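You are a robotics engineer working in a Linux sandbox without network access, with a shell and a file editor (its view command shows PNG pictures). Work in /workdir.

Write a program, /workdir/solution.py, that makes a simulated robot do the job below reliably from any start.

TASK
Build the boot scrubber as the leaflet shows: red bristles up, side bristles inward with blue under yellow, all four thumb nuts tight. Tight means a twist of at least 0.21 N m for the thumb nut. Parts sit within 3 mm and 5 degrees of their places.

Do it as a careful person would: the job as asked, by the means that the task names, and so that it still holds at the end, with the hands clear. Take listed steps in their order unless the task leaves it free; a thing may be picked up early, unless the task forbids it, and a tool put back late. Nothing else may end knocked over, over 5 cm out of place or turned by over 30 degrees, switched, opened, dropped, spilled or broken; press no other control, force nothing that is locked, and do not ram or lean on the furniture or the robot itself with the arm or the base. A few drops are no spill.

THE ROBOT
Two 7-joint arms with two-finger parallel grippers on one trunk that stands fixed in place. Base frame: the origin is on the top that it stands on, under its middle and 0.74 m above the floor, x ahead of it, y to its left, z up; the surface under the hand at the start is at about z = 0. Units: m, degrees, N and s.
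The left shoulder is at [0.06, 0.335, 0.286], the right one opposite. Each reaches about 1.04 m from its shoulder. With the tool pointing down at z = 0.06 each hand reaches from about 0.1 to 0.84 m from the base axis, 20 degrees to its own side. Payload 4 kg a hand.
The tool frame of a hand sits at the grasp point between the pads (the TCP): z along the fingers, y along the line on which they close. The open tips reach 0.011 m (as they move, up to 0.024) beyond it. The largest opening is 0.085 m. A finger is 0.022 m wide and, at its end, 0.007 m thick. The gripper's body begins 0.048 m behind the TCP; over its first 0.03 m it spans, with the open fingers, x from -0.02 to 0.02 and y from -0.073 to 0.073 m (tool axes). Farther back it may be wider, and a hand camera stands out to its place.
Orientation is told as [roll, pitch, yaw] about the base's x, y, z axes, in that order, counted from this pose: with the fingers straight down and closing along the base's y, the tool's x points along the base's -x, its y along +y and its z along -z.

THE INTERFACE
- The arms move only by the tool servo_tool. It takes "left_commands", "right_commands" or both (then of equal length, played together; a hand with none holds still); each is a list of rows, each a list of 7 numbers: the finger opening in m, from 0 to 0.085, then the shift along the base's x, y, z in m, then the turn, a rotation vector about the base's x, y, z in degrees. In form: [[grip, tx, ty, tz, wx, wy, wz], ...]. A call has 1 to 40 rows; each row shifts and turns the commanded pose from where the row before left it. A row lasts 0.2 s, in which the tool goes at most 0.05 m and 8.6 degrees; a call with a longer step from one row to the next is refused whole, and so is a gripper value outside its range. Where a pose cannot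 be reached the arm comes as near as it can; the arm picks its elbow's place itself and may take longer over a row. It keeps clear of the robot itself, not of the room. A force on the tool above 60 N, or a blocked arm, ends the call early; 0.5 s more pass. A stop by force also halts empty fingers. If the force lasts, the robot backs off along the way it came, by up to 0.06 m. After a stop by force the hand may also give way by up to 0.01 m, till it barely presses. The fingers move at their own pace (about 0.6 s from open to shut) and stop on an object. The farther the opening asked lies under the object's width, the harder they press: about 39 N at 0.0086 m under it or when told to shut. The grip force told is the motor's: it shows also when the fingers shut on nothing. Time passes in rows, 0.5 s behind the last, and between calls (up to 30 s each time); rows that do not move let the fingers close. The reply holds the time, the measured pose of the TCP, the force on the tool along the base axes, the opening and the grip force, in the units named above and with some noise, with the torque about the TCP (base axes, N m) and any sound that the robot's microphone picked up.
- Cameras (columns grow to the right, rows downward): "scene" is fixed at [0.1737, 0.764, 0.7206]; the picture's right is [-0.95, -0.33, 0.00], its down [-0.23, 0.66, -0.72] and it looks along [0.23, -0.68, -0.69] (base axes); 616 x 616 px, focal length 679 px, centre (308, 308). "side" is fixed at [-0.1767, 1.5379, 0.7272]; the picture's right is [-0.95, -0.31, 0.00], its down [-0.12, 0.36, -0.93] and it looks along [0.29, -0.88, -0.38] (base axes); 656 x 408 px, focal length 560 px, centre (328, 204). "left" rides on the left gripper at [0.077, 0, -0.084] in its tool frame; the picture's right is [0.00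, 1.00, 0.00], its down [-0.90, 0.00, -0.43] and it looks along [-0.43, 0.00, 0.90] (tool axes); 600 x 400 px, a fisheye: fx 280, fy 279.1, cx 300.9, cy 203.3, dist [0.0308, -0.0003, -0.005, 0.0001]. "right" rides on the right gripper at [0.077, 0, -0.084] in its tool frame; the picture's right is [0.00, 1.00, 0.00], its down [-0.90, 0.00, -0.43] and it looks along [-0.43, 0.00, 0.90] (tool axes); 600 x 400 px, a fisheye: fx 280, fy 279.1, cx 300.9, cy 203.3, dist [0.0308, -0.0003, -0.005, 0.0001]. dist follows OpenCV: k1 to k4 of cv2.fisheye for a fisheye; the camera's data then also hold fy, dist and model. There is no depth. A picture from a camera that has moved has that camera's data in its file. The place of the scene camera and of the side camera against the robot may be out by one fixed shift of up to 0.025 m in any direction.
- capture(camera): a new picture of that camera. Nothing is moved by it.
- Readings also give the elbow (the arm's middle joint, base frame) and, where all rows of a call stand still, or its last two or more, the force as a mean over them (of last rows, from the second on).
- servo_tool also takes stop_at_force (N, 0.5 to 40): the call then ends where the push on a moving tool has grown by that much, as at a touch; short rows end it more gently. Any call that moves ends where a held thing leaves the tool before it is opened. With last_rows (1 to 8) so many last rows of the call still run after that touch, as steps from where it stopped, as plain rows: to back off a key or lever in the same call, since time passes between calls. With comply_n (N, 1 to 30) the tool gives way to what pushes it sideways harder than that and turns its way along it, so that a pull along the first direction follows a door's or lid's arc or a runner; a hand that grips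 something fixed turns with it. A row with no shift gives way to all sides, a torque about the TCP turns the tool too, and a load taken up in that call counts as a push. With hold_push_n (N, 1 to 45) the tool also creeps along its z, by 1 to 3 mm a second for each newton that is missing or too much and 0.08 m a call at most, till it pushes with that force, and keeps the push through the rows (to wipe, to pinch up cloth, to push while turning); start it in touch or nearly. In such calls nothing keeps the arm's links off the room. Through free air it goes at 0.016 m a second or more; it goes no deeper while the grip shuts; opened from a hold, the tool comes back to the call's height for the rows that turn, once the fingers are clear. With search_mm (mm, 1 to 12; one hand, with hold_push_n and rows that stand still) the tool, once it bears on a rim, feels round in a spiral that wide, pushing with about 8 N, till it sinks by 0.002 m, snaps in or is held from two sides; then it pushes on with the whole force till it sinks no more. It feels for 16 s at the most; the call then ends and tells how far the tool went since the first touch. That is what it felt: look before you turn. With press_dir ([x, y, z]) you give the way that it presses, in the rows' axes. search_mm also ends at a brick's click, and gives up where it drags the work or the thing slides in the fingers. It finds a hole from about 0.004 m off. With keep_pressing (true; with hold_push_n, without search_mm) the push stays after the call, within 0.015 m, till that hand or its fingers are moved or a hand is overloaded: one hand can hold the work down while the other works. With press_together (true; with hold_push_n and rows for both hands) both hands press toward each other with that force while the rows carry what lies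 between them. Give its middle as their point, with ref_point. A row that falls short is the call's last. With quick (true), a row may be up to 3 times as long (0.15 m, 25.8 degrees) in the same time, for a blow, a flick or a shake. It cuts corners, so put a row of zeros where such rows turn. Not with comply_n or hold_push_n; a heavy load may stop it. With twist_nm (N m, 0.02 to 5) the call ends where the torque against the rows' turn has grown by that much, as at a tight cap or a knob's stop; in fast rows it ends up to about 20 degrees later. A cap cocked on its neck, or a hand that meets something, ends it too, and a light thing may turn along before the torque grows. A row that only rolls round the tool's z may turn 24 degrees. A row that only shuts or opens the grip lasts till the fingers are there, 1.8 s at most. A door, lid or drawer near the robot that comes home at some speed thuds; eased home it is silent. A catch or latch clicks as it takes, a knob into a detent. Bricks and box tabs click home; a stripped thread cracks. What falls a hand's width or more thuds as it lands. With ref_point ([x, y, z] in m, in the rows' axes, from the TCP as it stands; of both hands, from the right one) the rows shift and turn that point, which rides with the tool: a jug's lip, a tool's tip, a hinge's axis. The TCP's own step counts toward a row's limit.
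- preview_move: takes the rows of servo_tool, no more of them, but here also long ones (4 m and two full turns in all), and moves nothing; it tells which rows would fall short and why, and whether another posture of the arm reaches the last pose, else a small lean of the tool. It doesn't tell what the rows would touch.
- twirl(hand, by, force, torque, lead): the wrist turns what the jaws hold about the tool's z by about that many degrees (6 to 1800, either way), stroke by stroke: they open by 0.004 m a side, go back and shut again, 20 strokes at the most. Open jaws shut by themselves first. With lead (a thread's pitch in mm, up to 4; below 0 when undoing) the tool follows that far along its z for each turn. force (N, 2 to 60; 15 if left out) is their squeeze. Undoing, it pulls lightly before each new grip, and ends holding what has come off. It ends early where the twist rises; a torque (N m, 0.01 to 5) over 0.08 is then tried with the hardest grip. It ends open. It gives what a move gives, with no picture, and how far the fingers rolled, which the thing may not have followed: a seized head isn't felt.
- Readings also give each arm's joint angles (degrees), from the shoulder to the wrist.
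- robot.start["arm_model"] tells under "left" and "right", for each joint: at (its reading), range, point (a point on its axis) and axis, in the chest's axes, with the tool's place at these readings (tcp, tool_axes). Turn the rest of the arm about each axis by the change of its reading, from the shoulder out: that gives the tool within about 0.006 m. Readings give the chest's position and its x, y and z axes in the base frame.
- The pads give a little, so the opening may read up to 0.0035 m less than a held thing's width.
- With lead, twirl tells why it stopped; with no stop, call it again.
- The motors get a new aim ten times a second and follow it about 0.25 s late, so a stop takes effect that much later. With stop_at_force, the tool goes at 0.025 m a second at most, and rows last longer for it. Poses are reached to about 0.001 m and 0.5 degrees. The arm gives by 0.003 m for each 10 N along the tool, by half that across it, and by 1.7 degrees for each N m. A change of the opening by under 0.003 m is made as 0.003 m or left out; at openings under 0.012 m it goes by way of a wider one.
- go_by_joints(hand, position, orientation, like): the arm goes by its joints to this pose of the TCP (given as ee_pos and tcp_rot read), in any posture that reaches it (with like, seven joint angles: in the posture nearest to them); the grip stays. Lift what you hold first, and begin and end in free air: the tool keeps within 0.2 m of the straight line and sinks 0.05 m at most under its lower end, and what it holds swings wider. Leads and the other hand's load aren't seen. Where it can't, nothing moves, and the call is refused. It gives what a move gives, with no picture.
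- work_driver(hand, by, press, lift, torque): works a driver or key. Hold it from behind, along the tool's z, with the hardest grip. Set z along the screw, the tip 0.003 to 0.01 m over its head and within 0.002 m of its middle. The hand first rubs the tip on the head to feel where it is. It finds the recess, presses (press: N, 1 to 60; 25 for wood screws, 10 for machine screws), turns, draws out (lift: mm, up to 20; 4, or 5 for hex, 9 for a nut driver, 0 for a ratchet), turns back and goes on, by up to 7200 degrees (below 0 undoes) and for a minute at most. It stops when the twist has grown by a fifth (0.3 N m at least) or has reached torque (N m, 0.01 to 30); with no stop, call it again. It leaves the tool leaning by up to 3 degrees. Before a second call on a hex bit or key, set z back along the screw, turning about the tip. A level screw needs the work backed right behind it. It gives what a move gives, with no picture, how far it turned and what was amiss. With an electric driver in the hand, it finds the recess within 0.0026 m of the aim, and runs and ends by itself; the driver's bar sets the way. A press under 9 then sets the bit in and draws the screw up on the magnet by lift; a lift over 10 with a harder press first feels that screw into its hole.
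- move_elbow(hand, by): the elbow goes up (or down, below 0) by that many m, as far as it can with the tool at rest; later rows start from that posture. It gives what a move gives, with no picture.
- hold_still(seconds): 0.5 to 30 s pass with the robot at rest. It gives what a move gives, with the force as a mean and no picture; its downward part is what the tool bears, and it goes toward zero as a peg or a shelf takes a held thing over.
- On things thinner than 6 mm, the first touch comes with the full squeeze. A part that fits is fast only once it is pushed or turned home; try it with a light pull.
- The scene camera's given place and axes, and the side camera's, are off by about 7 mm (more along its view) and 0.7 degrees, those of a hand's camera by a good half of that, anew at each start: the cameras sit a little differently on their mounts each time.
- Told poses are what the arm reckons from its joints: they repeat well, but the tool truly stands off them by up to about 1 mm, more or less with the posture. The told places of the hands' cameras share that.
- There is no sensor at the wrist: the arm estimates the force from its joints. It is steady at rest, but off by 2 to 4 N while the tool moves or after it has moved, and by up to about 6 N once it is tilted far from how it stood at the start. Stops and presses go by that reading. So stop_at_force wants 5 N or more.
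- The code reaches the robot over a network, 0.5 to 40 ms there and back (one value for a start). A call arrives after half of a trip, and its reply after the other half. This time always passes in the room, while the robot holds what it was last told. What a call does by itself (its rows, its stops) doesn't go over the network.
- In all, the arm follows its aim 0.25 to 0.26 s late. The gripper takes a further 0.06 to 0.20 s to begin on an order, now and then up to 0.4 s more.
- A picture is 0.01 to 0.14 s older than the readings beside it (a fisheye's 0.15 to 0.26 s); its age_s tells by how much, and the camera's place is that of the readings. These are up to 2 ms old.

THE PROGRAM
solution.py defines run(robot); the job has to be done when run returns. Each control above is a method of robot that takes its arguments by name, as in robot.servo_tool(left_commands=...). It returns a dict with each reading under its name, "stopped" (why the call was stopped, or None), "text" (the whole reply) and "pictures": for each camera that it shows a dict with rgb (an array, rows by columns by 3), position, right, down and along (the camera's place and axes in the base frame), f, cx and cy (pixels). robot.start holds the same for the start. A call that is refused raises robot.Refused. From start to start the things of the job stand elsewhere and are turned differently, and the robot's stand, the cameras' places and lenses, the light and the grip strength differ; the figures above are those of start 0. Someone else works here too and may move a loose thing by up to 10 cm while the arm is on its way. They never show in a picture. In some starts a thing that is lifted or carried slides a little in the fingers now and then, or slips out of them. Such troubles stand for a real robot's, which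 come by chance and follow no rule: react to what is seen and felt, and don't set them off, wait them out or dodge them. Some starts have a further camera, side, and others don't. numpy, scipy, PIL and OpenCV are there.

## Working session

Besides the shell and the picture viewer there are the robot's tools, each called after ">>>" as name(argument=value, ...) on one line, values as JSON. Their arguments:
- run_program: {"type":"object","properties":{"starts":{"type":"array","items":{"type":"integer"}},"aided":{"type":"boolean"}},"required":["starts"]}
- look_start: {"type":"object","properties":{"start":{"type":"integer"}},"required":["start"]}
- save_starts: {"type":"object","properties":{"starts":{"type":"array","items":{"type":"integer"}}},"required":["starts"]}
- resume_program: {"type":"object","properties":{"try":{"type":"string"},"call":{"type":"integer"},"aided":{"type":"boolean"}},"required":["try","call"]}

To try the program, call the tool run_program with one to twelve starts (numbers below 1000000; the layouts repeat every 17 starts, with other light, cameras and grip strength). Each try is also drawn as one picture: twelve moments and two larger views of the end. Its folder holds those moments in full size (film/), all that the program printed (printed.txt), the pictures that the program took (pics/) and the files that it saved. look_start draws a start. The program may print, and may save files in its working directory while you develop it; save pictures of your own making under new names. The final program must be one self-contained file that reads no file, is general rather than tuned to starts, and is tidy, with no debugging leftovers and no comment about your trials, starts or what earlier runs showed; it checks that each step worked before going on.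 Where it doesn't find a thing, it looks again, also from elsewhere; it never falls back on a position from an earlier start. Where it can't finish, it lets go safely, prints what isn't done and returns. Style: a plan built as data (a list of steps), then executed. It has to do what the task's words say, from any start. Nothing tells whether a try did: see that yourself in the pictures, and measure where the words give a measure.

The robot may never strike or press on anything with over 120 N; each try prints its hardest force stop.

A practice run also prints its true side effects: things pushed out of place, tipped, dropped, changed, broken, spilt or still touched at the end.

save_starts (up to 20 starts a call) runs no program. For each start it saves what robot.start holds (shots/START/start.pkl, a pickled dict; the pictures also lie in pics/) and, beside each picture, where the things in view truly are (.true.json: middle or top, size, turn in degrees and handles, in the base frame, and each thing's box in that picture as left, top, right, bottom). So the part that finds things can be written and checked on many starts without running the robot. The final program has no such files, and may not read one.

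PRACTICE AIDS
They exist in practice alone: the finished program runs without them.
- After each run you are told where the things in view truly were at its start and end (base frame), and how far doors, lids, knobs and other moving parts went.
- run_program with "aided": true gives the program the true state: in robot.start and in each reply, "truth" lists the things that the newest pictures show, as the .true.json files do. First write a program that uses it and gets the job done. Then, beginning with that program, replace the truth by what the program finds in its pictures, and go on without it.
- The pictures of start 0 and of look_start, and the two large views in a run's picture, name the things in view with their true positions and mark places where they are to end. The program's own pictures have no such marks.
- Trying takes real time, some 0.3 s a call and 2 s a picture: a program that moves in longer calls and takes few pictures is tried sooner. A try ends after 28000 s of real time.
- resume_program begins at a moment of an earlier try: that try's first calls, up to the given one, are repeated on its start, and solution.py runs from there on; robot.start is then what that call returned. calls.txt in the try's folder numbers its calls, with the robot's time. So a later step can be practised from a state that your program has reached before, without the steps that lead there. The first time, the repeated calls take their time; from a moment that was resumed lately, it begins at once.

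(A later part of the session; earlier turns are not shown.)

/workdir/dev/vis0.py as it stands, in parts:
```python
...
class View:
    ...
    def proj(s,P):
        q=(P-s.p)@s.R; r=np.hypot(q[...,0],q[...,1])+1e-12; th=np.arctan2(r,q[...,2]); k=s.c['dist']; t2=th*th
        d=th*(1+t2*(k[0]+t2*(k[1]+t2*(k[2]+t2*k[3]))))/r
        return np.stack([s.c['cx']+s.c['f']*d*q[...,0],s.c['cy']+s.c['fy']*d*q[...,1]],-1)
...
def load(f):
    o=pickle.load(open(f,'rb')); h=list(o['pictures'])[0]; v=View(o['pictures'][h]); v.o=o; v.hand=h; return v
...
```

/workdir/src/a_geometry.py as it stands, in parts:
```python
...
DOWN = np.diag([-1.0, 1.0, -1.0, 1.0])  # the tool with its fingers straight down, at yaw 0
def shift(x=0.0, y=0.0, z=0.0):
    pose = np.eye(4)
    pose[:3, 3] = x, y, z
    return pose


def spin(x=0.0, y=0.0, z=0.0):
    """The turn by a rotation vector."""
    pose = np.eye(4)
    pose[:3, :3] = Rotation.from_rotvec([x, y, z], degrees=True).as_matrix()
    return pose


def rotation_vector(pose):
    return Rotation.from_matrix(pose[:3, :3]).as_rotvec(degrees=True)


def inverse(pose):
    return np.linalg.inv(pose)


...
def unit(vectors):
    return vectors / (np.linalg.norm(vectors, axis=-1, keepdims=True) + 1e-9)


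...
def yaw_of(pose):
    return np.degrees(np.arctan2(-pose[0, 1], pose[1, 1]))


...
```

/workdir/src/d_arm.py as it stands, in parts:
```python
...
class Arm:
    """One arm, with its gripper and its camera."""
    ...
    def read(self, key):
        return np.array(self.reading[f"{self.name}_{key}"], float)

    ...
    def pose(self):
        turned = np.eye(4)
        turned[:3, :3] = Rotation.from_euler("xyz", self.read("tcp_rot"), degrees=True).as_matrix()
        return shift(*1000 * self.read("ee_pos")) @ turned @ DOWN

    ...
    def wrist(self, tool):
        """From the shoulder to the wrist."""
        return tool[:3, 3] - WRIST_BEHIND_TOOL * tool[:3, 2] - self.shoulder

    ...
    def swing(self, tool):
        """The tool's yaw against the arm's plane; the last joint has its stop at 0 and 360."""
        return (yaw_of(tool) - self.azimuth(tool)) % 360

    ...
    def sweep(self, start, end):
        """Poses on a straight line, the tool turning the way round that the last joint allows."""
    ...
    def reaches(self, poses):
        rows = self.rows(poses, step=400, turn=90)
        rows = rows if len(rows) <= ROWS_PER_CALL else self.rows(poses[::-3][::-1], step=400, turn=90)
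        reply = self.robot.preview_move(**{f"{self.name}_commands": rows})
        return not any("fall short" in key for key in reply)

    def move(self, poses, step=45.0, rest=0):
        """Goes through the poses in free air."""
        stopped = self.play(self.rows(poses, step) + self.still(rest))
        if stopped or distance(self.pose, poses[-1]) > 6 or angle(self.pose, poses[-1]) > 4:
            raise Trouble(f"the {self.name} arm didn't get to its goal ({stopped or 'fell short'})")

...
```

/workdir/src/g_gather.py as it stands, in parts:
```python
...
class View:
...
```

```bash
cd /workdir; for s in 5 7 8 10; do grep -m1 -B4 -A1 "fell short" runs/010_start$s/log.txt | cut -c1-130; done; grep -h -B1 -E "above seat ([5-9]|[1-9][0-9])" runs/010_start{4,6,7,8,9,10,12,13,14}/log.txt | grep "  in" | cut -c20-150 | sed 's/in hand.*//' ; sed -n 1,3p runs/010_start10/calls.txt | cut -c1-300; grep -c . runs/010_start10/calls.txt
```

```text
  down    601 t=399.3 [ 394.1 -321.7   26.2] yaw -169 j7 -63 sw 189 el 0.4921 w 54.0 F [-0.9  2.1  1.6]  
  closed  606 t=401.8 [ 394.1 -321.7   26.1] yaw -169 j7 -63 sw 189 el 0.4921 w 30.4 F [-0.7  2.   1.8] in hand [ 0.8  0.5 18.1] d
  lift    607 t=402.5 [ 394.  -321.8   57. ] yaw -169 j7 -60 sw 189 el 0.5129 w 30.4 F [-0.6  0.1  0. ] in hand [-0.   0.2 18. ] d
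  high    609 t=403.8 [ 393.6 -322.5  199.8] yaw -169 j7 -45 sw 189 el 0.581 w 30.4 F [ 1.4  1.7 -1.5] in hand [ 0.5 -0.4 17.8] dy
   TROUBLE the right arm didn't get to its goal (fell short)
  trouble 613 t=406.3 [244.1 -50.6 200.7] yaw -126 j7 -49 sw 177 el 0.6199 w 30.4 F [ 1.1 -1.9 -0.3] in hand [ 0.3 -0.4 17.7] dyaw
  closed  461 t=326.6 [ 348.3 -337.5   26.5] yaw 180 j7 -54 sw 180 el 0.6279 w 28.1 F [-0.5 -1.3  0.2] in hand [-12.3   0.5  20.5]
  lift    462 t=327.4 [ 347.8 -337.3   56.3] yaw 180 j7 -47 sw 180 el 0.6431 w 28.1 F [ 0.8 -1.6 -3.5] in hand [-12.8   0.7  20.3]
  high    464 t=328.8 [ 348.2 -337.7  200.4] yaw -180 j7 -16 sw 181 el 0.6962 w 28.1 F [-0.4 -2.6 -3.5] in hand [-12.3   0.3  20.4
  carried 470 t=332.0 [293.3 -45.9 187.1] yaw -173 j7 -93 sw 136 el 0.5903 w 28.1 F [-1.2 -2.6 -0.8] in hand [-12.3  -0.4  20.1] d
   TROUBLE the right arm didn't get to its goal (fell short)
  trouble 470 t=332.7 [293.3 -45.9 187.2] yaw -173 j7 -93 sw 136 el 0.5903 w 28.1 F [-1.2 -2.7 -0.9] in hand [-12.5   0.6  20.2] d
  base    25 t=16.6 [236.6  25.3 215.6] yaw 90 j7 -129 sw 26 el 0.6669 w 85.1 F [ 0.3 -0.7 -2.2]  
  side    33 t=23.4 [ 449.9 -260.4  210.6] yaw -90 j7 97 sw 263 el 0.6841 w 85.1 F [ 0.1  0.  -1. ]  
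  side    38 t=26.3 [ 259.9 -261.2  209.4] yaw -90 j7 78 sw 257 el 0.7029 w 85.1 F [ 1.9  0.7 -1. ]  
  base    50 t=34.8 [268.   37.6 199.5] yaw -0 j7 92 sw 46 el 0.5768 w 85.1 F [ 0.7  2.  -1.1]  
the left arm didn't get to its goal (fell short)
  base    55 t=39.1 [243.8  29.5 213. ] yaw 71 j7 7 sw 128 el 0.6191 w 85.1 F [-0.3  0.4  0.6]  
  down    518 t=355.3 [ 400.2 -271.8   27. ] yaw -176 j7 -79 sw 174 el 0.4619 w 54.3 F [-0.1  2.2  0. ]  
  closed  521 t=357.3 [ 400.2 -271.8   27.1] yaw -176 j7 -79 sw 174 el 0.4619 w 30.3 F [-0.2  2.3  0.3] in hand [-0.3  0.3 19.1] d
  lift    522 t=358.0 [ 400.2 -272.5   57.5] yaw -176 j7 -76 sw 174 el 0.4809 w 30.3 F [ 0.5  0.3 -1. ] in hand [-0.3  0.6 19.5] d
  high    525 t=359.4 [ 399.7 -272.1  199.7] yaw -176 j7 -64 sw 174 el 0.5559 w 30.3 F [0.4 0.3 0.5] in hand [-0.8 -0.  19.7] dyaw
   TROUBLE the right arm didn't get to its goal (fell short)
  trouble 529 t=362.0 [252.1 -51.3 199.8] yaw -128 j7 -49 sw 177 el 0.62 w 30.3 F [0.2 0.9 0.6] in hand [-0.6  0.4 18.8] dyaw 80 t
.9 [257.9  45.6  51.5] yaw 95 j7 4 sw 151 el 0.6398 w 40.0 F [0.2 0.3 0.9] 
.3 [224.5 137.3 165.7] yaw 125 j7 0 sw 176 el 0.7039 w 30.8 F [ 1.3 -0.6  0.2] 
0 [383.8  13.5  51.8] yaw -97 j7 46 sw 216 el 0.6049 w 40.1 F [-2.2  2.2  0.2] 
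.6 [377.3 127.  165.9] yaw 153 j7 -6 sw 186 el 0.6828 w 30.5 F [-2.4  1.4 -1. ] 
.5 [278.  129.1 120.2] yaw -173 j7 -22 sw 220 el 0.6701 w 52.1 F [ 0.9  5.3 -1.3] 
.8 [352.7 -37.6 177. ] yaw -133 j7 -48 sw 182 el 0.5539 w 30.4 F [-1.1 -1.6 -0.6] 
.4 [270.3 -40.9 169.9] yaw -175 j7 -26 sw 135 el 0.6741 w 52.2 F [-0.8  0.3  0. ] 
.1 [264.2 -52.7 147.8] yaw -175 j7 -7 sw 143 el 0.631 w 28.1 F [ 0.6 -0.6  0.1] 
.6 [156.5 123.7 169.6] yaw 105 j7 11 sw 170 el 0.7058 w 30.0 F [ 0.6  1.2 -1.6] 
.1 [338.4 -33.9 153.5] yaw -177 j7 -15 sw 142 el 0.633 w 52.1 F [-2.8 -0.2  0.8] 
.7 [219.8  54.   60.1] yaw -96 j7 33 sw 196 el 0.6278 w 6.0 F [-0.1  0.4  0.1] 
.8 [191.9  47.3  60.2] yaw -94 j7 -1 sw 195 el 0.6321 w 6.1 F [ 0.9 -1.4 -0.2] 
.2 [319.8 121.4 153.2] yaw 176 j7 -26 sw 212 el 0.681 w 51.9 F [-0.1 -1.8 -2.8] 
.5 [221.4 -46.7 165.3] yaw -124 j7 -4 sw 175 el 0.6942 w 30.4 F [ 1.6 -0.1 -1.1] 
.6 [234.3 138.3 166.7] yaw 136 j7 -2 sw 184 el 0.7041 w 30.4 F [-1.8 -1.  -2.7] 
.2 [210.7 -53.6 165.9] yaw -116 j7 -3 sw 182 el 0.695 w 30.4 F [0.  0.3 2.7] 
0 [420.3  80.8  52.6] yaw 91 j7 32 sw 126 el 0.6079 w 40.0 F [ 0.1  1.6 -0.6] 
.7 [219.   55.6  59. ] yaw -89 j7 28 sw 203 el 0.6301 w 5.9 F [-1.  -3.1 -1.9] 
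1 0.8 s servo_tool
2 0.8 s capture
3 2.3 s servo_tool
406
```

```bash
cd /workdir; python3 - <<'EOF'
import re
for s in (10,5,8):
    out=[]
    for l in open(f'runs/010_start{s}/log.txt'):
        if not l.startswith(' ') and not l.startswith('the'): out.append('\n'+l[:14].strip()+l[l.find('['):l.find(']')][:14]+':')
        m=re.match(r'\s+(\w+)\s+\d+ t=\S+ \[(.*?)\] yaw (\S+) j7 (\S+) sw (\S+) el (\S+)',l)
        if m and m[1] in ('base','side','hover','down','high','in','trouble'): out.append(f"{m[1][:2]} y{m[3]} j{m[4]} s{m[5]} e{float(m[6]):.2f};")
    print(s,' '.join(out)[:1750])
EOF
```

```text
10 ba y0 j137 s315 e0.63; ba y-90 j43 s214 e0.66; ba y-180 j-34 s127 e0.65; ba y90 j-111 s36 e0.63; si y-90 j96 s262 e0.68; si y-90 j77 s256 e0.70; ba y0 j127 s38 e0.63; ba y90 j35 s139 e0.68; ba y180 j-45 s226 e0.69; ba y-90 j-129 s317 e0.69; si y90 j100 s85 e0.69; si y90 j104 s81 e0.70; 
red brush 0 [0[0.435, -0.173: ho y-86 j96 s257 e0.66; do y-86 j104 s257 e0.62; hi y-86 j90 s257 e0.68; in y-96 j62 s222 e0.60; 
red brush 0 [0[0.395, 0.248,: ho y80 j79 s95 e0.68; do y80 j75 s94 e0.64; hi y80 j83 s94 e0.70; in y84 j36 s130 e0.62; 
red brush 0 [0[0.474, 0.254,: ho y81 j79 s92 e0.65; do y81 j77 s92 e0.61; hi y81 j82 s92 e0.67; in y84 j24 s137 e0.64; 
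mud bar 0 [0.4[0.493, -0.165: ho y-86 j88 s252 e0.64; do y-86 j92 s252 e0.60; hi y-86 j86 s253 e0.66; in y-96 j33 s196 e0.63; 
blue brush 0 [[0.28, -0.134,: ho y180 j-15 s139 e0.68; do y180 j1 s139 e0.64; hi y180 j-30 s139 e0.70; in y174 j-23 s126 e0.63; 
blue brush 0 [[0.231, 0.233,: ho y-176 j-20 s204 e0.69; do y-176 j-19 s203 e0.64; hi y-176 j-20 s203 e0.70; in y174 j-27 s205 e0.63; 
yellow brush 0[0.273, -0.221: ho y173 j8 s152 e0.67; do y173 j29 s152 e0.62; hi y173 j-12 s152 e0.70; in y174 j-12 s131 e0.62; 
yellow brush 0[0.245, 0.345,: ho y-176 j1 s181 e0.68; do y-176 j1 s181 e0.63; hi y-176 j1 s181 e0.70; in y174 j-23 s204 e0.63; 
rail 0 [0.395,[0.395, -0.325: ho y176 j-43 s175 e0.63; do y176 j-54 s175 e0.59; hi y176 j-33 s175 e0.66; in y174 j-99 s130 e0.57; 
rail 0 [0.332,[0.332, 0.424,: ho y-178 j22 s164 e0.69; do y-178 j26 s164 e0.64; hi y-178 j18 s164 e0.70; in y174 j-36 s210 e0.68; 
thumb nut 0 [0[0.4, -0.272, : ho y-176 j-71 s173 e0.51; do y-176 j-79 s174 e0.46; hi y-176 j-64 s174 e0.56; tr y-128 j-49 s177 e0.62; tr y-128 j-49 s177 e0.62; 
thumb nut 1 [0[0.343, -0.
5 ba y0 j136 s314 e0.63; ba y-90 j42 s213 e0.66; ba y180 j-35 s125 e0.65; ba y90 j-113 s35 e0.63; si y-90 j98 s263 e0.68; si y-90 j76 s255 e0.70; ba y0 j139 s38 e0.65; ba y90 j41 s140 e0.69; ba y-180 j-40 s227 e0.69; ba y-90 j-124 s317 e0.69; si y90 j106 s85 e0.69; si y90 j101 s80 e0.70; 
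red brush 0 [0[0.424, 0.244,: ho y92 j79 s104 e0.67; do y92 j81 s103 e0.63; hi y92 j80 s103 e0.69; in y86 j54 s124 e0.61; 
red brush 0 [0[0.413, -0.177: ho y-95 j70 s241 e0.67; do y-95 j73 s241 e0.63; hi y-95 j67 s241 e0.69; in y-94 j40 s212 e0.60; 
red brush 0 [0[0.504, 0.232,: ho y94 j76 s107 e0.64; do y94 j76 s107 e0.60; tr y94 j76 s107 e0.62; tr y94 j76 s107 e0.62; 
red brush 1 [0[0.502, 0.231,: ho y95 j74 s108 e0.64; do y95 j74 s108 e0.60; tr y95 j74 s108 e0.60; tr y95 j74 s108 e0.60; 
red brush 2 [0[0.417, 0.221,: ho y95 j65 s115 e0.67; do y95 j65 s116 e0.63; hi y95 j65 s115 e0.69; in y86 j31 s142 e0.64; 
mud bar 0 [0.4[0.499, -0.179: ho y-85 j91 s256 e0.64; do y-85 j93 s255 e0.60; hi y-85 j88 s255 e0.66; in y-94 j32 s197 e0.63; 
blue brush 0 [[0.236, -0.148: ho y180 j-13 s140 e0.68; do y-180 j6 s140 e0.64; hi y-180 j-29 s140 e0.70; in y176 j-18 s131 e0.63; 
blue brush 0 [[0.282, 0.219,: ho y177 j-13 s200 e0.68; do y177 j-8 s199 e0.64; hi y177 j-15 s199 e0.70; in y176 j-23 s209 e0.65; 
yellow brush 0[0.241, -0.246: ho y178 j14 s161 e0.67; do y178 j31 s161 e0.62; hi y178 j-4 s161 e0.70; in y176 j-10 s136 e0.61; 
yellow brush 0[0.227, 0.3, 0: ho y173 j3 s183 e0.68; do y173 j6 s183 e0.63; hi y173 j1 s183 e0.70; in y176 j-17 s206 e0.64; 
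rail 0 [0.242,[0.242, -0.32,: ho y-175 j-35 s180 e0.63; do y-175 j-47 s180 e0.58; hi y-175 j-23 s180 e0.68; in y176 j-76 s139 e0.55; 
rail 0 [0.272,[0.272, 0.383,: ho y-169 j11 s179 e0.68; do y-169 j17 
8 ba y-0 j130 s308 e0.66; ba y-90 j30 s204 e0.68; ba y180 j-49 s117 e0.68; ba y90 j-129 s26 e0.67; si y-90 j97 s263 e0.68; si y-90 j78 s257 e0.70; ba y-0 j92 s46 e0.58; ba y71 j7 s128 e0.62; ba y93 j-7 s150 e0.65; ba y116 j-30 s175 e0.66; si y90 j37 s86 e0.52; si y90 j24 s82 e0.54; 
red brush 0 [0[0.388, 0.239,: ho y93 j14 s101 e0.52; do y93 j4 s102 e0.48; hi y93 j19 s102 e0.56; in y95 j-27 s138 e0.52; 
red brush 0 [0[0.372, -0.179: ho y-98 j64 s235 e0.68; do y-98 j68 s235 e0.64; hi y-98 j60 s235 e0.70; in y-85 j35 s213 e0.62; 
red brush 0 [0[0.447, 0.25, : ho y90 j13 s103 e0.45; do y90 j10 s102 e0.39; hi y90 j19 s102 e0.49; tr y95 j-15 s155 e0.65; tr y95 j-15 s155 e0.65; 
red brush 1 [0[0.049, 0.051,: tr y100 j-19 s168 e0.67; tr y100 j-19 s168 e0.67; 
red brush 2 [0[0.049, 0.051,: tr y102 j-18 s172 e0.68; tr y102 j-18 s172 e0.68; 
mud bar 0 [0.4[0.435, -0.112: ho y-81 j82 s248 e0.65; do y-81 j86 s248 e0.61; hi y-81 j79 s249 e0.67; in y-85 j25 s196 e0.64; 
blue brush 0 [[0.201, -0.141: ho y-179 j-18 s138 e0.69; do y-179 j-0 s138 e0.64; hi y-179 j-33 s138 e0.70; in y-175 j-26 s135 e0.67; 
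blue brush 0 [[0.246, 0.218,: ho y-174 j-49 s115 e0.57; do y-174 j-48 s114 e0.53; hi y-174 j-52 s114 e0.59; in y-175 j-44 s116 e0.60; 
yellow brush 0[0.209, -0.239: ho y170 j6 s156 e0.67; do y170 j22 s155 e0.62; hi y170 j-10 s155 e0.70; in y-175 j-11 s141 e0.63; 
yellow brush 0[0.226, 0.34, : ho y-174 j-63 s182 e0.54; do y-174 j-72 s183 e0.49; hi y-174 j-57 s183 e0.58; in y-175 j-80 s220 e0.58; 
rail 0 [0.222,[0.222, -0.317: ho y177 j26 s175 e0.66; do y177 j40 s175 e0.60; hi y177 j13 s175 e0.69; in y-175 j-7 s143 e0.63; 
rail 0 [0.354,[0.354, 0.421,: ho y176 j-53 s160 e0.48; do y176 j-60 s160 e0.42; hi y176 j-46 s160 e0.52; in y-175 j-96 s
```

```bash
cd /workdir; cat > src/x_elbow.py <<'EOF'
import sys, time
def run(robot):
    sys.stdout = open('log.txt', 'w', buffering=1)
    R = Arm(robot, 'right'); t0 = time.time()
    def st(tag):
        a = R; w = a.wrist(a.pose); ax = unit(w); e = 1000*a.read('elbow') - a.shoulder; c = e@ax; off = e - c*ax; up = unit(np.array([0,0,1.]) - ax[2]*ax)
        phi = np.degrees(np.arctan2(np.cross(up, off)@ax, up@off)); drop = np.linalg.norm(off)*up[2] - off[2]
        print(tag, int(time.time()-t0), a.reading['t'], np.round(a.pose[:3,3],1), 'yaw %.0f sw %.0f phi %.0f drop %.0f' % (yaw_of(a.pose), a.swing(a.pose), phi, drop), a.read('joint angles'), a.reading['stopped'] or '')
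    def go(x, y, z, yaw, tilt=0):
        g = shift(x, y, z) @ spin(z=yaw) @ spin(y=tilt) @ DOWN
        P = R.sweep(R.pose, g); print('   reaches', R.reaches(P))
        try: R.move(P, rest=1)
        except Trouble as e: print(e, R.reading['text'][-400:])
        st('go')
    def el(by):
        try: R.reading = robot.move_elbow(hand='right', by=by); st('elbow'); print('   ', R.reading['text'].split('chest axes')[1][55:300])
        except robot.Refused as e: print('refused', e)
    st('start')
    go(300, -520, 280, 180); go(395, -325, 200, 176); go(395, -325, 110, 176); el(0.3); go(395, -325, 200, 176); go(317, -50, 200, 174); el(0.3); go(300, -520, 280, 180); el(0.3)
    go(400, -272, 200, -176); go(252, -52, 200, -128); go(252, -52, 170, -128); el(0.3); el(-0.15); el(0.3); el(0.3)
    go(157, -60, 170, -110); go(157, -60, 170, 20); go(157, -60, 170, 110); go(157, -60, 170, 20); el(0.3)
    go(200, 230, 200, 180); go(200, 230, 60, 180); go(200, 230, 200, 180); go(200, -200, 200, 180); el(0.3)
EOF
cat src/a_geometry.py src/b_shapes.py src/d_arm.py src/x_elbow.py > solution.py
```

```text
(no output)
```

>>> run_program(starts=[10], aided=true)

```text
start 10: the program ran to its end; ended at 66 s after 43 calls; force stops 0; side effects: none; picture: runs/011_start10/film.png
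truly, at the start (base frame, m): boot scrubber base middle [0.327, 0.042, 0.071], turned -96.0 degrees; red bottom brush middle [0.395, 0.248, 0.02], turned -100.0 degrees; red bottom brush middle [0.435, -0.173, 0.02], turned -86.0 degrees; red bottom brush middle [0.474, 0.254, 0.02], turned -99.0 degrees; mud bar middle [0.493, -0.165, 0.022], turned -86.0 degrees; blue side brush middle [0.231, 0.233, 0.016], turned -86.0 degrees; yellow side brush middle [0.245, 0.345, 0.016], turned -86.0 degrees; clamp rail middle [0.332, 0.424, 0.006], turned -88.0 degrees; blue side brush middle [0.28, -0.134, 0.016], turned 90.0 degrees; yellow side brush middle [0.273, -0.221, 0.016], turned 83.0 degrees; clamp rail middle [0.395, -0.325, 0.006], turned -94.0 degrees; thumb nut middle [0.422, 0.352, 0.008], turned -73.0 degrees; thumb nut middle [0.54, 0.371, 0.008], turned -76.0 degrees; thumb nut middle [0.4, -0.272, 0.008], turned -96.0 degrees; thumb nut middle [0.467, -0.257, 0.008], turned -96.0 degrees; leaflet middle [0.62, -0.038, 0.14], turned -89.0 degrees
truly, at the end (base frame, m): boot scrubber base middle [0.327, 0.042, 0.071], turned -96.0 degrees; red bottom brush middle [0.395, 0.248, 0.02], turned -100.0 degrees; red bottom brush middle [0.435, -0.173, 0.02], turned -86.0 degrees; red bottom brush middle [0.474, 0.254, 0.02], turned -99.0 degrees; mud bar middle [0.493, -0.165, 0.022], turned -86.0 degrees; blue side brush middle [0.231, 0.233, 0.016], turned -86.0 degrees; yellow side brush middle [0.245, 0.345, 0.016], turned -86.0 degrees; clamp rail middle [0.332, 0.424, 0.006], turned -88.0 degrees; blue side brush middle [0.28, -0.134, 0.016], turned 90.0 degrees; yellow side brush middle [0.273, -0.221, 0.016], turned 83.0 degrees; clamp rail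 middle [0.395, -0.325, 0.006], turned -94.0 degrees; thumb nut middle [0.422, 0.352, 0.008], turned -73.0 degrees; thumb nut middle [0.54, 0.371, 0.008], turned -76.0 degrees; thumb nut middle [0.4, -0.272, 0.008], turned -96.0 degrees; thumb nut middle [0.467, -0.257, 0.008], turned -96.0 degrees
```

```bash
cd /workdir; cat runs/011_start10/log.txt | cut -c1-260 | grep -v "reaches True"
```

```text
start 0 0.0 [375.6  24.2 273.3] yaw 0 sw 311 phi 2 drop 0 [ 47.1  24.1  -1.6  82.    0.7  73.7 131.3] 
go 4 5.5 [ 299.6 -521.1  280.1] yaw -180 sw 218 phi -1 drop 0 [  1.9   1.3  42.4 110.8  -1.2  68.3  41.1] 
go 6 7.5 [ 395.  -324.4  199.5] yaw 176 sw 174 phi -7 drop 2 [ 26.3  11.9  30.1 116.4  -7.1  53.4   3.5] 
go 8 8.8 [ 395.1 -325.2  110.9] yaw 176 sw 174 phi -10 drop 4 [ 20.   22.6  25.3 123.7 -16.   37.2  12.5] 
elbow 9 9.6 [ 395.1 -325.2  111. ] yaw 176 sw 175 phi -10 drop 4 [ 20.   22.6  25.3 123.7 -16.   37.1  12.5] 
    
go 10 10.9 [ 394.6 -324.8  200.5] yaw 176 sw 174 phi -7 drop 2 [ 25.1  11.6  28.9 116.5  -6.9  53.2   3.4] 
go 12 13.0 [317.6 -49.7 199.4] yaw 174 sw 126 phi -5 drop 1 [ 60.7  17.3  17.3 108.   -6.1  56.  -47. ] 
elbow 13 13.8 [317.4 -49.6 199.2] yaw 174 sw 126 phi -5 drop 1 [ 60.6  17.3  17.2 108.1  -6.2  55.9 -47. ] 
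    
go 16 17.0 [ 299.3 -521.2  279.7] yaw -180 sw 218 phi -2 drop 0 [ 23.8   0.6  64.8 111.7  -0.9  67.7  41.5] 
elbow 18 17.8 [ 299.4 -520.9  279.7] yaw -180 sw 218 phi -2 drop 0 [ 23.9   0.5  64.8 111.7  -0.9  67.7  41.4] 
    
go 20 20.0 [ 400.1 -271.4  199.3] yaw -176 sw 173 phi -13 drop 6 [ 46.2  15.3  45.4 114.9 -13.3  55.2   9.7] 
go 22 22.1 [251.7 -51.8 200. ] yaw -128 sw 177 phi -6 drop 1 [ 76.5  12.2  25.8 115.5  -6.9  53.9   5.1] 
go 23 23.0 [252.8 -52.5 170.3] yaw -128 sw 176 phi -7 drop 2 [ 75.6  15.1  24.9 118.6  -8.1  47.9   6.1] 
elbow 24 23.8 [252.6 -52.5 170.2] yaw -128 sw 176 phi -7 drop 2 [ 75.6  15.1  24.9 118.7  -8.1  47.8   6.1] 
    
elbow 27 28.2 [252.9 -52.6 170.5] yaw -128 sw 176 phi 55 drop 112 [  2.2  46.5 -87.6 116.4  50.4  70.6 -58.6] 
    
elbow 30 30.7 [252.8 -52.5 170.6] yaw -128 sw 176 phi 14 drop 7 [ 25.4  18.7 -37.5 117.   15.4  48.8 -19.6] 
    
elbow 31 32.0 [252.7 -52.7 170.5] yaw -128 sw 176 phi 7 drop 2 [ 38.9  16.  -20.  117.5   7.6  47.6 -11.3] 
    
go 32 33.4 [156.8 -59.7 170. ] yaw -110 sw 179 phi 7 drop 2 [ 45.7  10.9 -28.  125.2   7.3  45.6  -8.3] 
go 36 37.5 [157.  -59.8 169.7] yaw 20 sw 310 phi 16 drop 10 [ 24.   16.2 -54.9 124.8  17.7  47.2 109.9] 
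go 42 45.0 [157.  -59.4 169.6] yaw 110 sw 39 phi 2 drop 0 [  64.6    8.9   -6.2  126.2    1.4   44.6 -141.7] 
go 50 52.5 [156.9 -59.7 170.1] yaw 20 sw 309 phi 15 drop 9 [ 24.9  15.7 -53.9 124.9  17.3  47.  110.4] 
elbow 52 53.8 [156.9 -59.8 169.6] yaw 20 sw 309 phi 10 drop 4 [ 35.6  12.4 -39.9 125.2  11.1  45.7 117.4] 
    
go 57 59.7 [200.7 229.1 201.2] yaw 180 sw 104 phi -6 drop 1 [ 81.2  41.   10.6  66.5  -7.   73.1 -71.2] 
go 59 61.3 [200.1 229.4  59.6] yaw 180 sw 104 phi -5 drop 1 [ 80.5  50.2   8.8  76.4  -8.5  53.9 -69.8] 
go 61 62.8 [200.  230.  200.9] yaw -180 sw 104 phi -6 drop 1 [ 81.3  41.2  11.1  66.2  -7.7  73.4 -70.7] 
go 64 65.5 [ 199.9 -199.7  198.7] yaw 180 sw 136 phi 5 drop 1 [ 67.7  -8.9  21.8 136.4   4.2  51.9 -48.7] 
elbow 65 66.3 [ 200.2 -199.1  198.7] yaw 180 sw 136 phi 5 drop 1 [ 67.7  -8.7  21.7 136.3   4.2  52.  -48.8] 
    
```

```bash
cd /workdir; cat src/a_geometry.py src/b_shapes.py src/d_arm.py > dev/core0.py; python3 - <<'EOF'
import glob,pickle,numpy as np
from dev.core0 import *
np.set_printoptions(precision=2,suppress=True,linewidth=200)
for s in (4,11):
  for hand in ('right','left'):
    out=[]
    for f in sorted(glob.glob(f'runs/010_start{s}/p*.pkl')):
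        d=pickle.load(open(f,'rb'))
        if d['hand']!=hand: continue
        r=d['reading']; T=np.eye(4); T[:3,:3]=Rotation.from_euler('xyz',r[hand+'_tcp_rot'],degrees=True).as_matrix(); T=shift(*1000*np.array(r[hand+'_ee_pos']))@T@DOWN
        p=d['picture']; C=np.eye(4); C[:3,:3]=np.array([p['right'],p['down'],p['along']]).T; C[:3,3]=p['position']*1000
        M=inverse(T)@C
        N=np.eye(4); N[:3,:3]=np.array([[0,1,0],[-.9029,0,-.4299],[-.4299,0,.9029]]).T
        out.append(np.r_[M[:3,3],rotation_vector(M@inverse(N))])
    out=np.array(out); print(s,hand,out.mean(0),out.std(0),np.abs(out-out.mean(0)).max(0))
print(out[:14])
EOF
```

```text
4 right [ 76.79  -0.23 -84.76   0.03  -0.02   0.07] [0.24 0.23 0.16 0.04 0.04 0.03] [0.51 0.66 0.5  0.07 0.11 0.06]
4 left [ 76.63  -0.48 -84.48   0.01  -0.04   0.07] [0.62 0.49 0.18 0.05 0.05 0.03] [1.04 1.44 0.39 0.11 0.12 0.06]
11 right [ 77.05   0.14 -84.73  -0.    -0.03   0.01] [0.23 0.26 0.16 0.03 0.03 0.03] [0.75 0.65 0.4  0.06 0.06 0.06]
11 left [ 77.34   0.18 -84.45  -0.01  -0.02   0.01] [0.39 0.6  0.22 0.03 0.03 0.03] [1.28 1.24 0.45 0.07 0.06 0.06]
[[ 76.25  -0.7  -84.23  -0.04   0.02  -0.02]
 [ 76.41  -1.06 -84.42   0.01  -0.03  -0.02]
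 [ 77.45  -0.76 -84.23  -0.02  -0.03  -0.02]
 [ 77.     0.73 -84.7   -0.05   0.01   0.  ]
 [ 76.06   0.6  -84.43   0.04  -0.05   0.02]
 [ 77.52  -0.27 -84.06  -0.02  -0.06   0.06]
 [ 77.39  -0.5  -84.16   0.02  -0.    -0.  ]
 [ 77.5   -0.33 -84.25  -0.01   0.01   0.02]
 [ 77.62  -0.46 -84.38  -0.    -0.     0.03]
 [ 77.53  -0.64 -84.58   0.01   0.02  -0.01]
 [ 77.64  -0.59 -84.68  -0.02   0.01   0.01]
 [ 77.53  -0.58 -84.77  -0.02   0.     0.01]
 [ 77.38  -0.2  -84.43  -0.02  -0.05   0.05]
 [ 77.72  -0.38 -84.36  -0.01  -0.06   0.01]]
```

```bash
cd /workdir; cat > dev/data.py <<'EOF'
import glob,pickle,numpy as np,cv2
def files(tag,runs='runs/0[01][09]_start*'): return sorted(glob.glob(f'{runs}/p*_{tag}.pkl'))
def load(f): return pickle.load(open(f,'rb'))
def grid(ims,cols,out,scale=1):
    ims=[cv2.resize(i,None,fx=scale,fy=scale,interpolation=cv2.INTER_AREA if scale<1 else cv2.INTER_CUBIC) for i in ims]
    h=max(i.shape[0] for i in ims); w=max(i.shape[1] for i in ims); rows=(len(ims)+cols-1)//cols
    M=np.zeros((rows*h,cols*w,3),np.uint8)
    for k,i in enumerate(ims): M[k//cols*h:k//cols*h+i.shape[0],k%cols*w:k%cols*w+i.shape[1]]=i
    cv2.imwrite(out,M[:,:,::-1])
EOF
python3 - <<'EOF'
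from dev.data import *
ims=[]
for s in (4,5,7,9,11,12,14,15):
    fs=[files('side',f'runs/010_start{s}')[0]]+[files(t,f'runs/010_start{s}')[0] for t in ('hover_steel','down_steel','held_steel')]
    for f in fs:
        d=load(f); b=[t for t in d['truth'] if t['name']=='mud bar'][0]['box']; cx=(b[0]+b[2])//2; im=d['picture']['rgb']
        x0=int(np.clip(cx-100,0,400)); y0=int(np.clip((b[1]+b[3])//2-140,0,120)); ims.append(im[y0:y0+280,x0:x0+200])
grid(ims,8,'dev/a.png')
EOF
```

```text
Traceback (most recent call last):
  File "<stdin>", line 6, in <module>
KeyError: 'box'
```

View /workdir/dev/a.png

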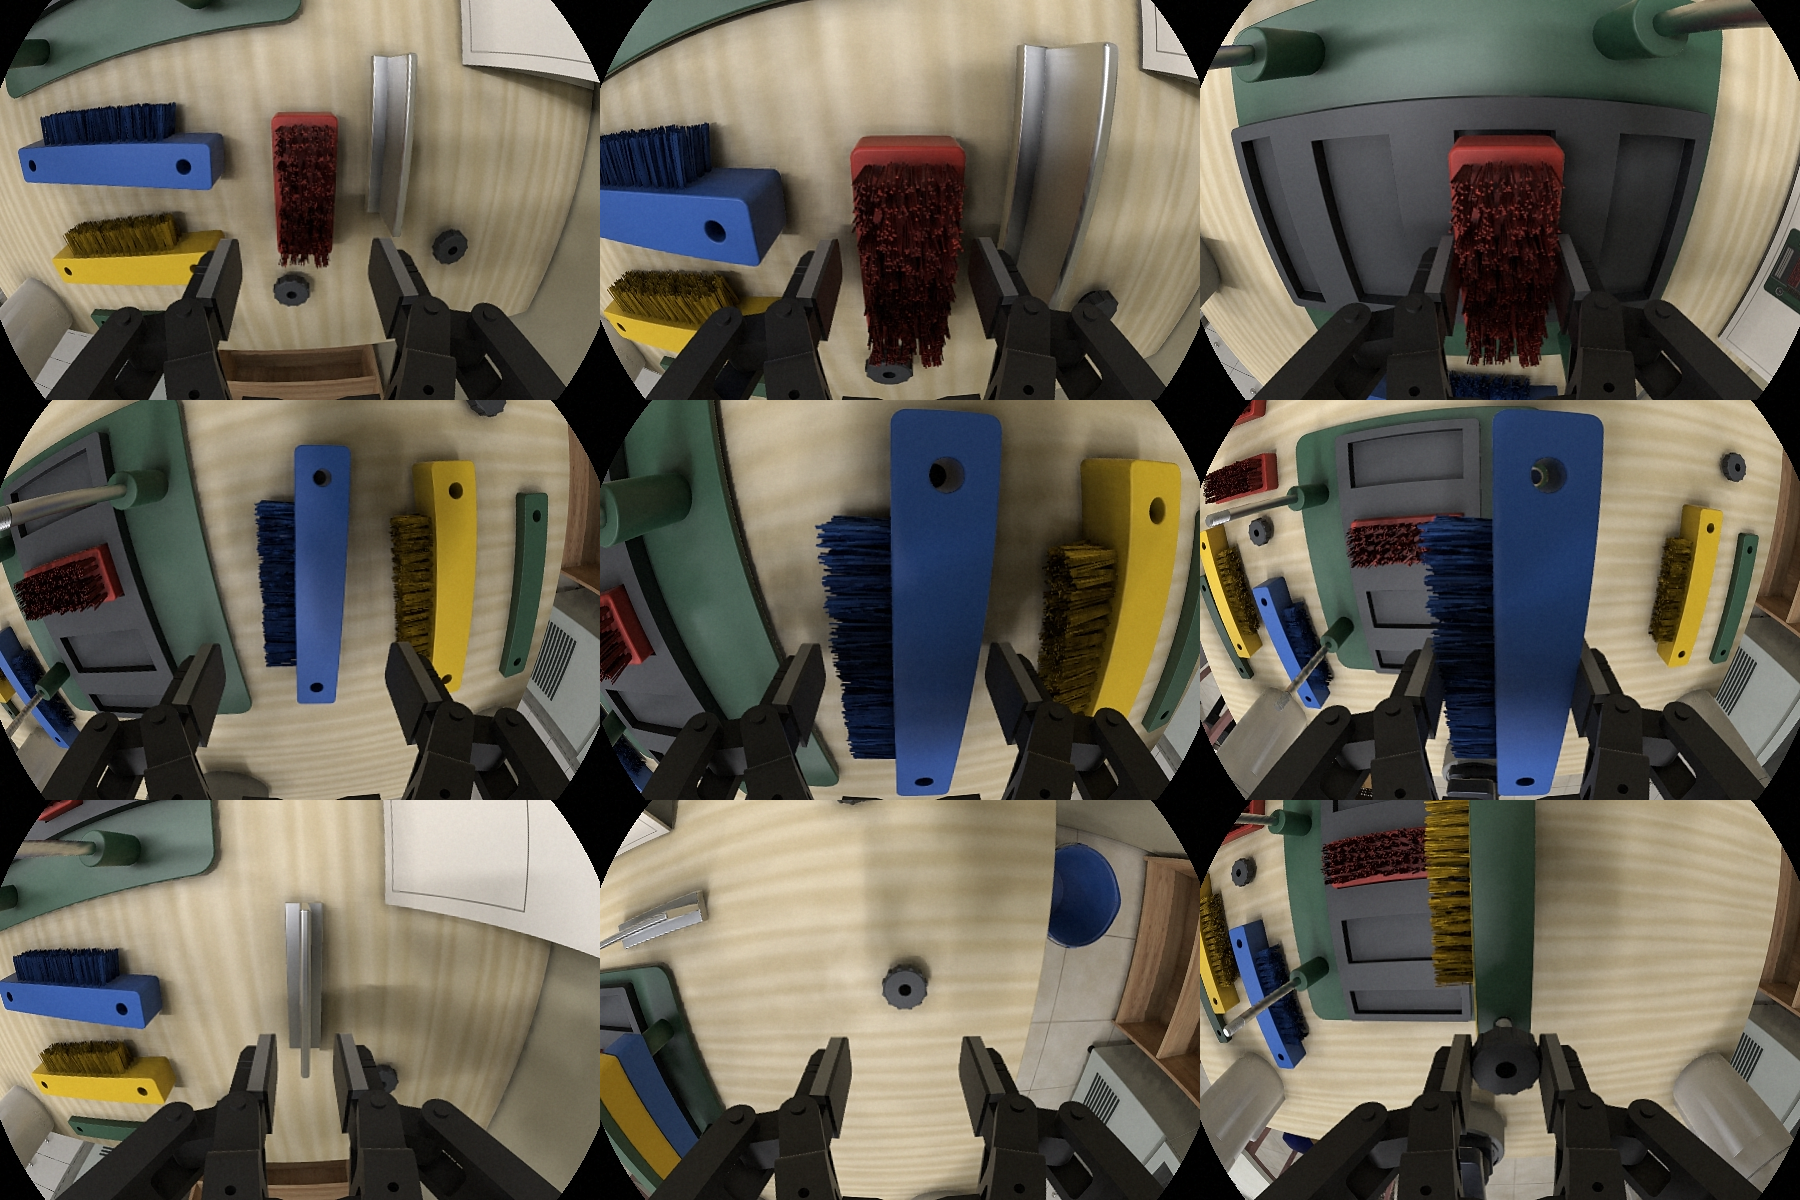

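```bash
cd /workdir; python3 - <<'EOF'
from dev.data import *
from dev.vis0 import View
ims=[]
for s in (4,5,7,9,11,12,14,15):
    fs=[files('side',f'runs/010_start{s}')[0]]+[files(t,f'runs/010_start{s}')[0] for t in ('hover_steel','down_steel','held_steel')]
    for f in fs:
        d=load(f); b=[t for t in d['truth'] if t['name']=='mud bar'][0]['centre']; u=View(d['picture']).proj(np.array(b)); im=d['picture']['rgb']
        x0=int(np.clip(u[0]-100,0,400)); y0=int(np.clip(u[1]-140,0,120)); ims.append(im[y0:y0+280,x0:x0+200])
grid(ims,8,'dev/a.png')
EOF
```

```text
(no output)
```

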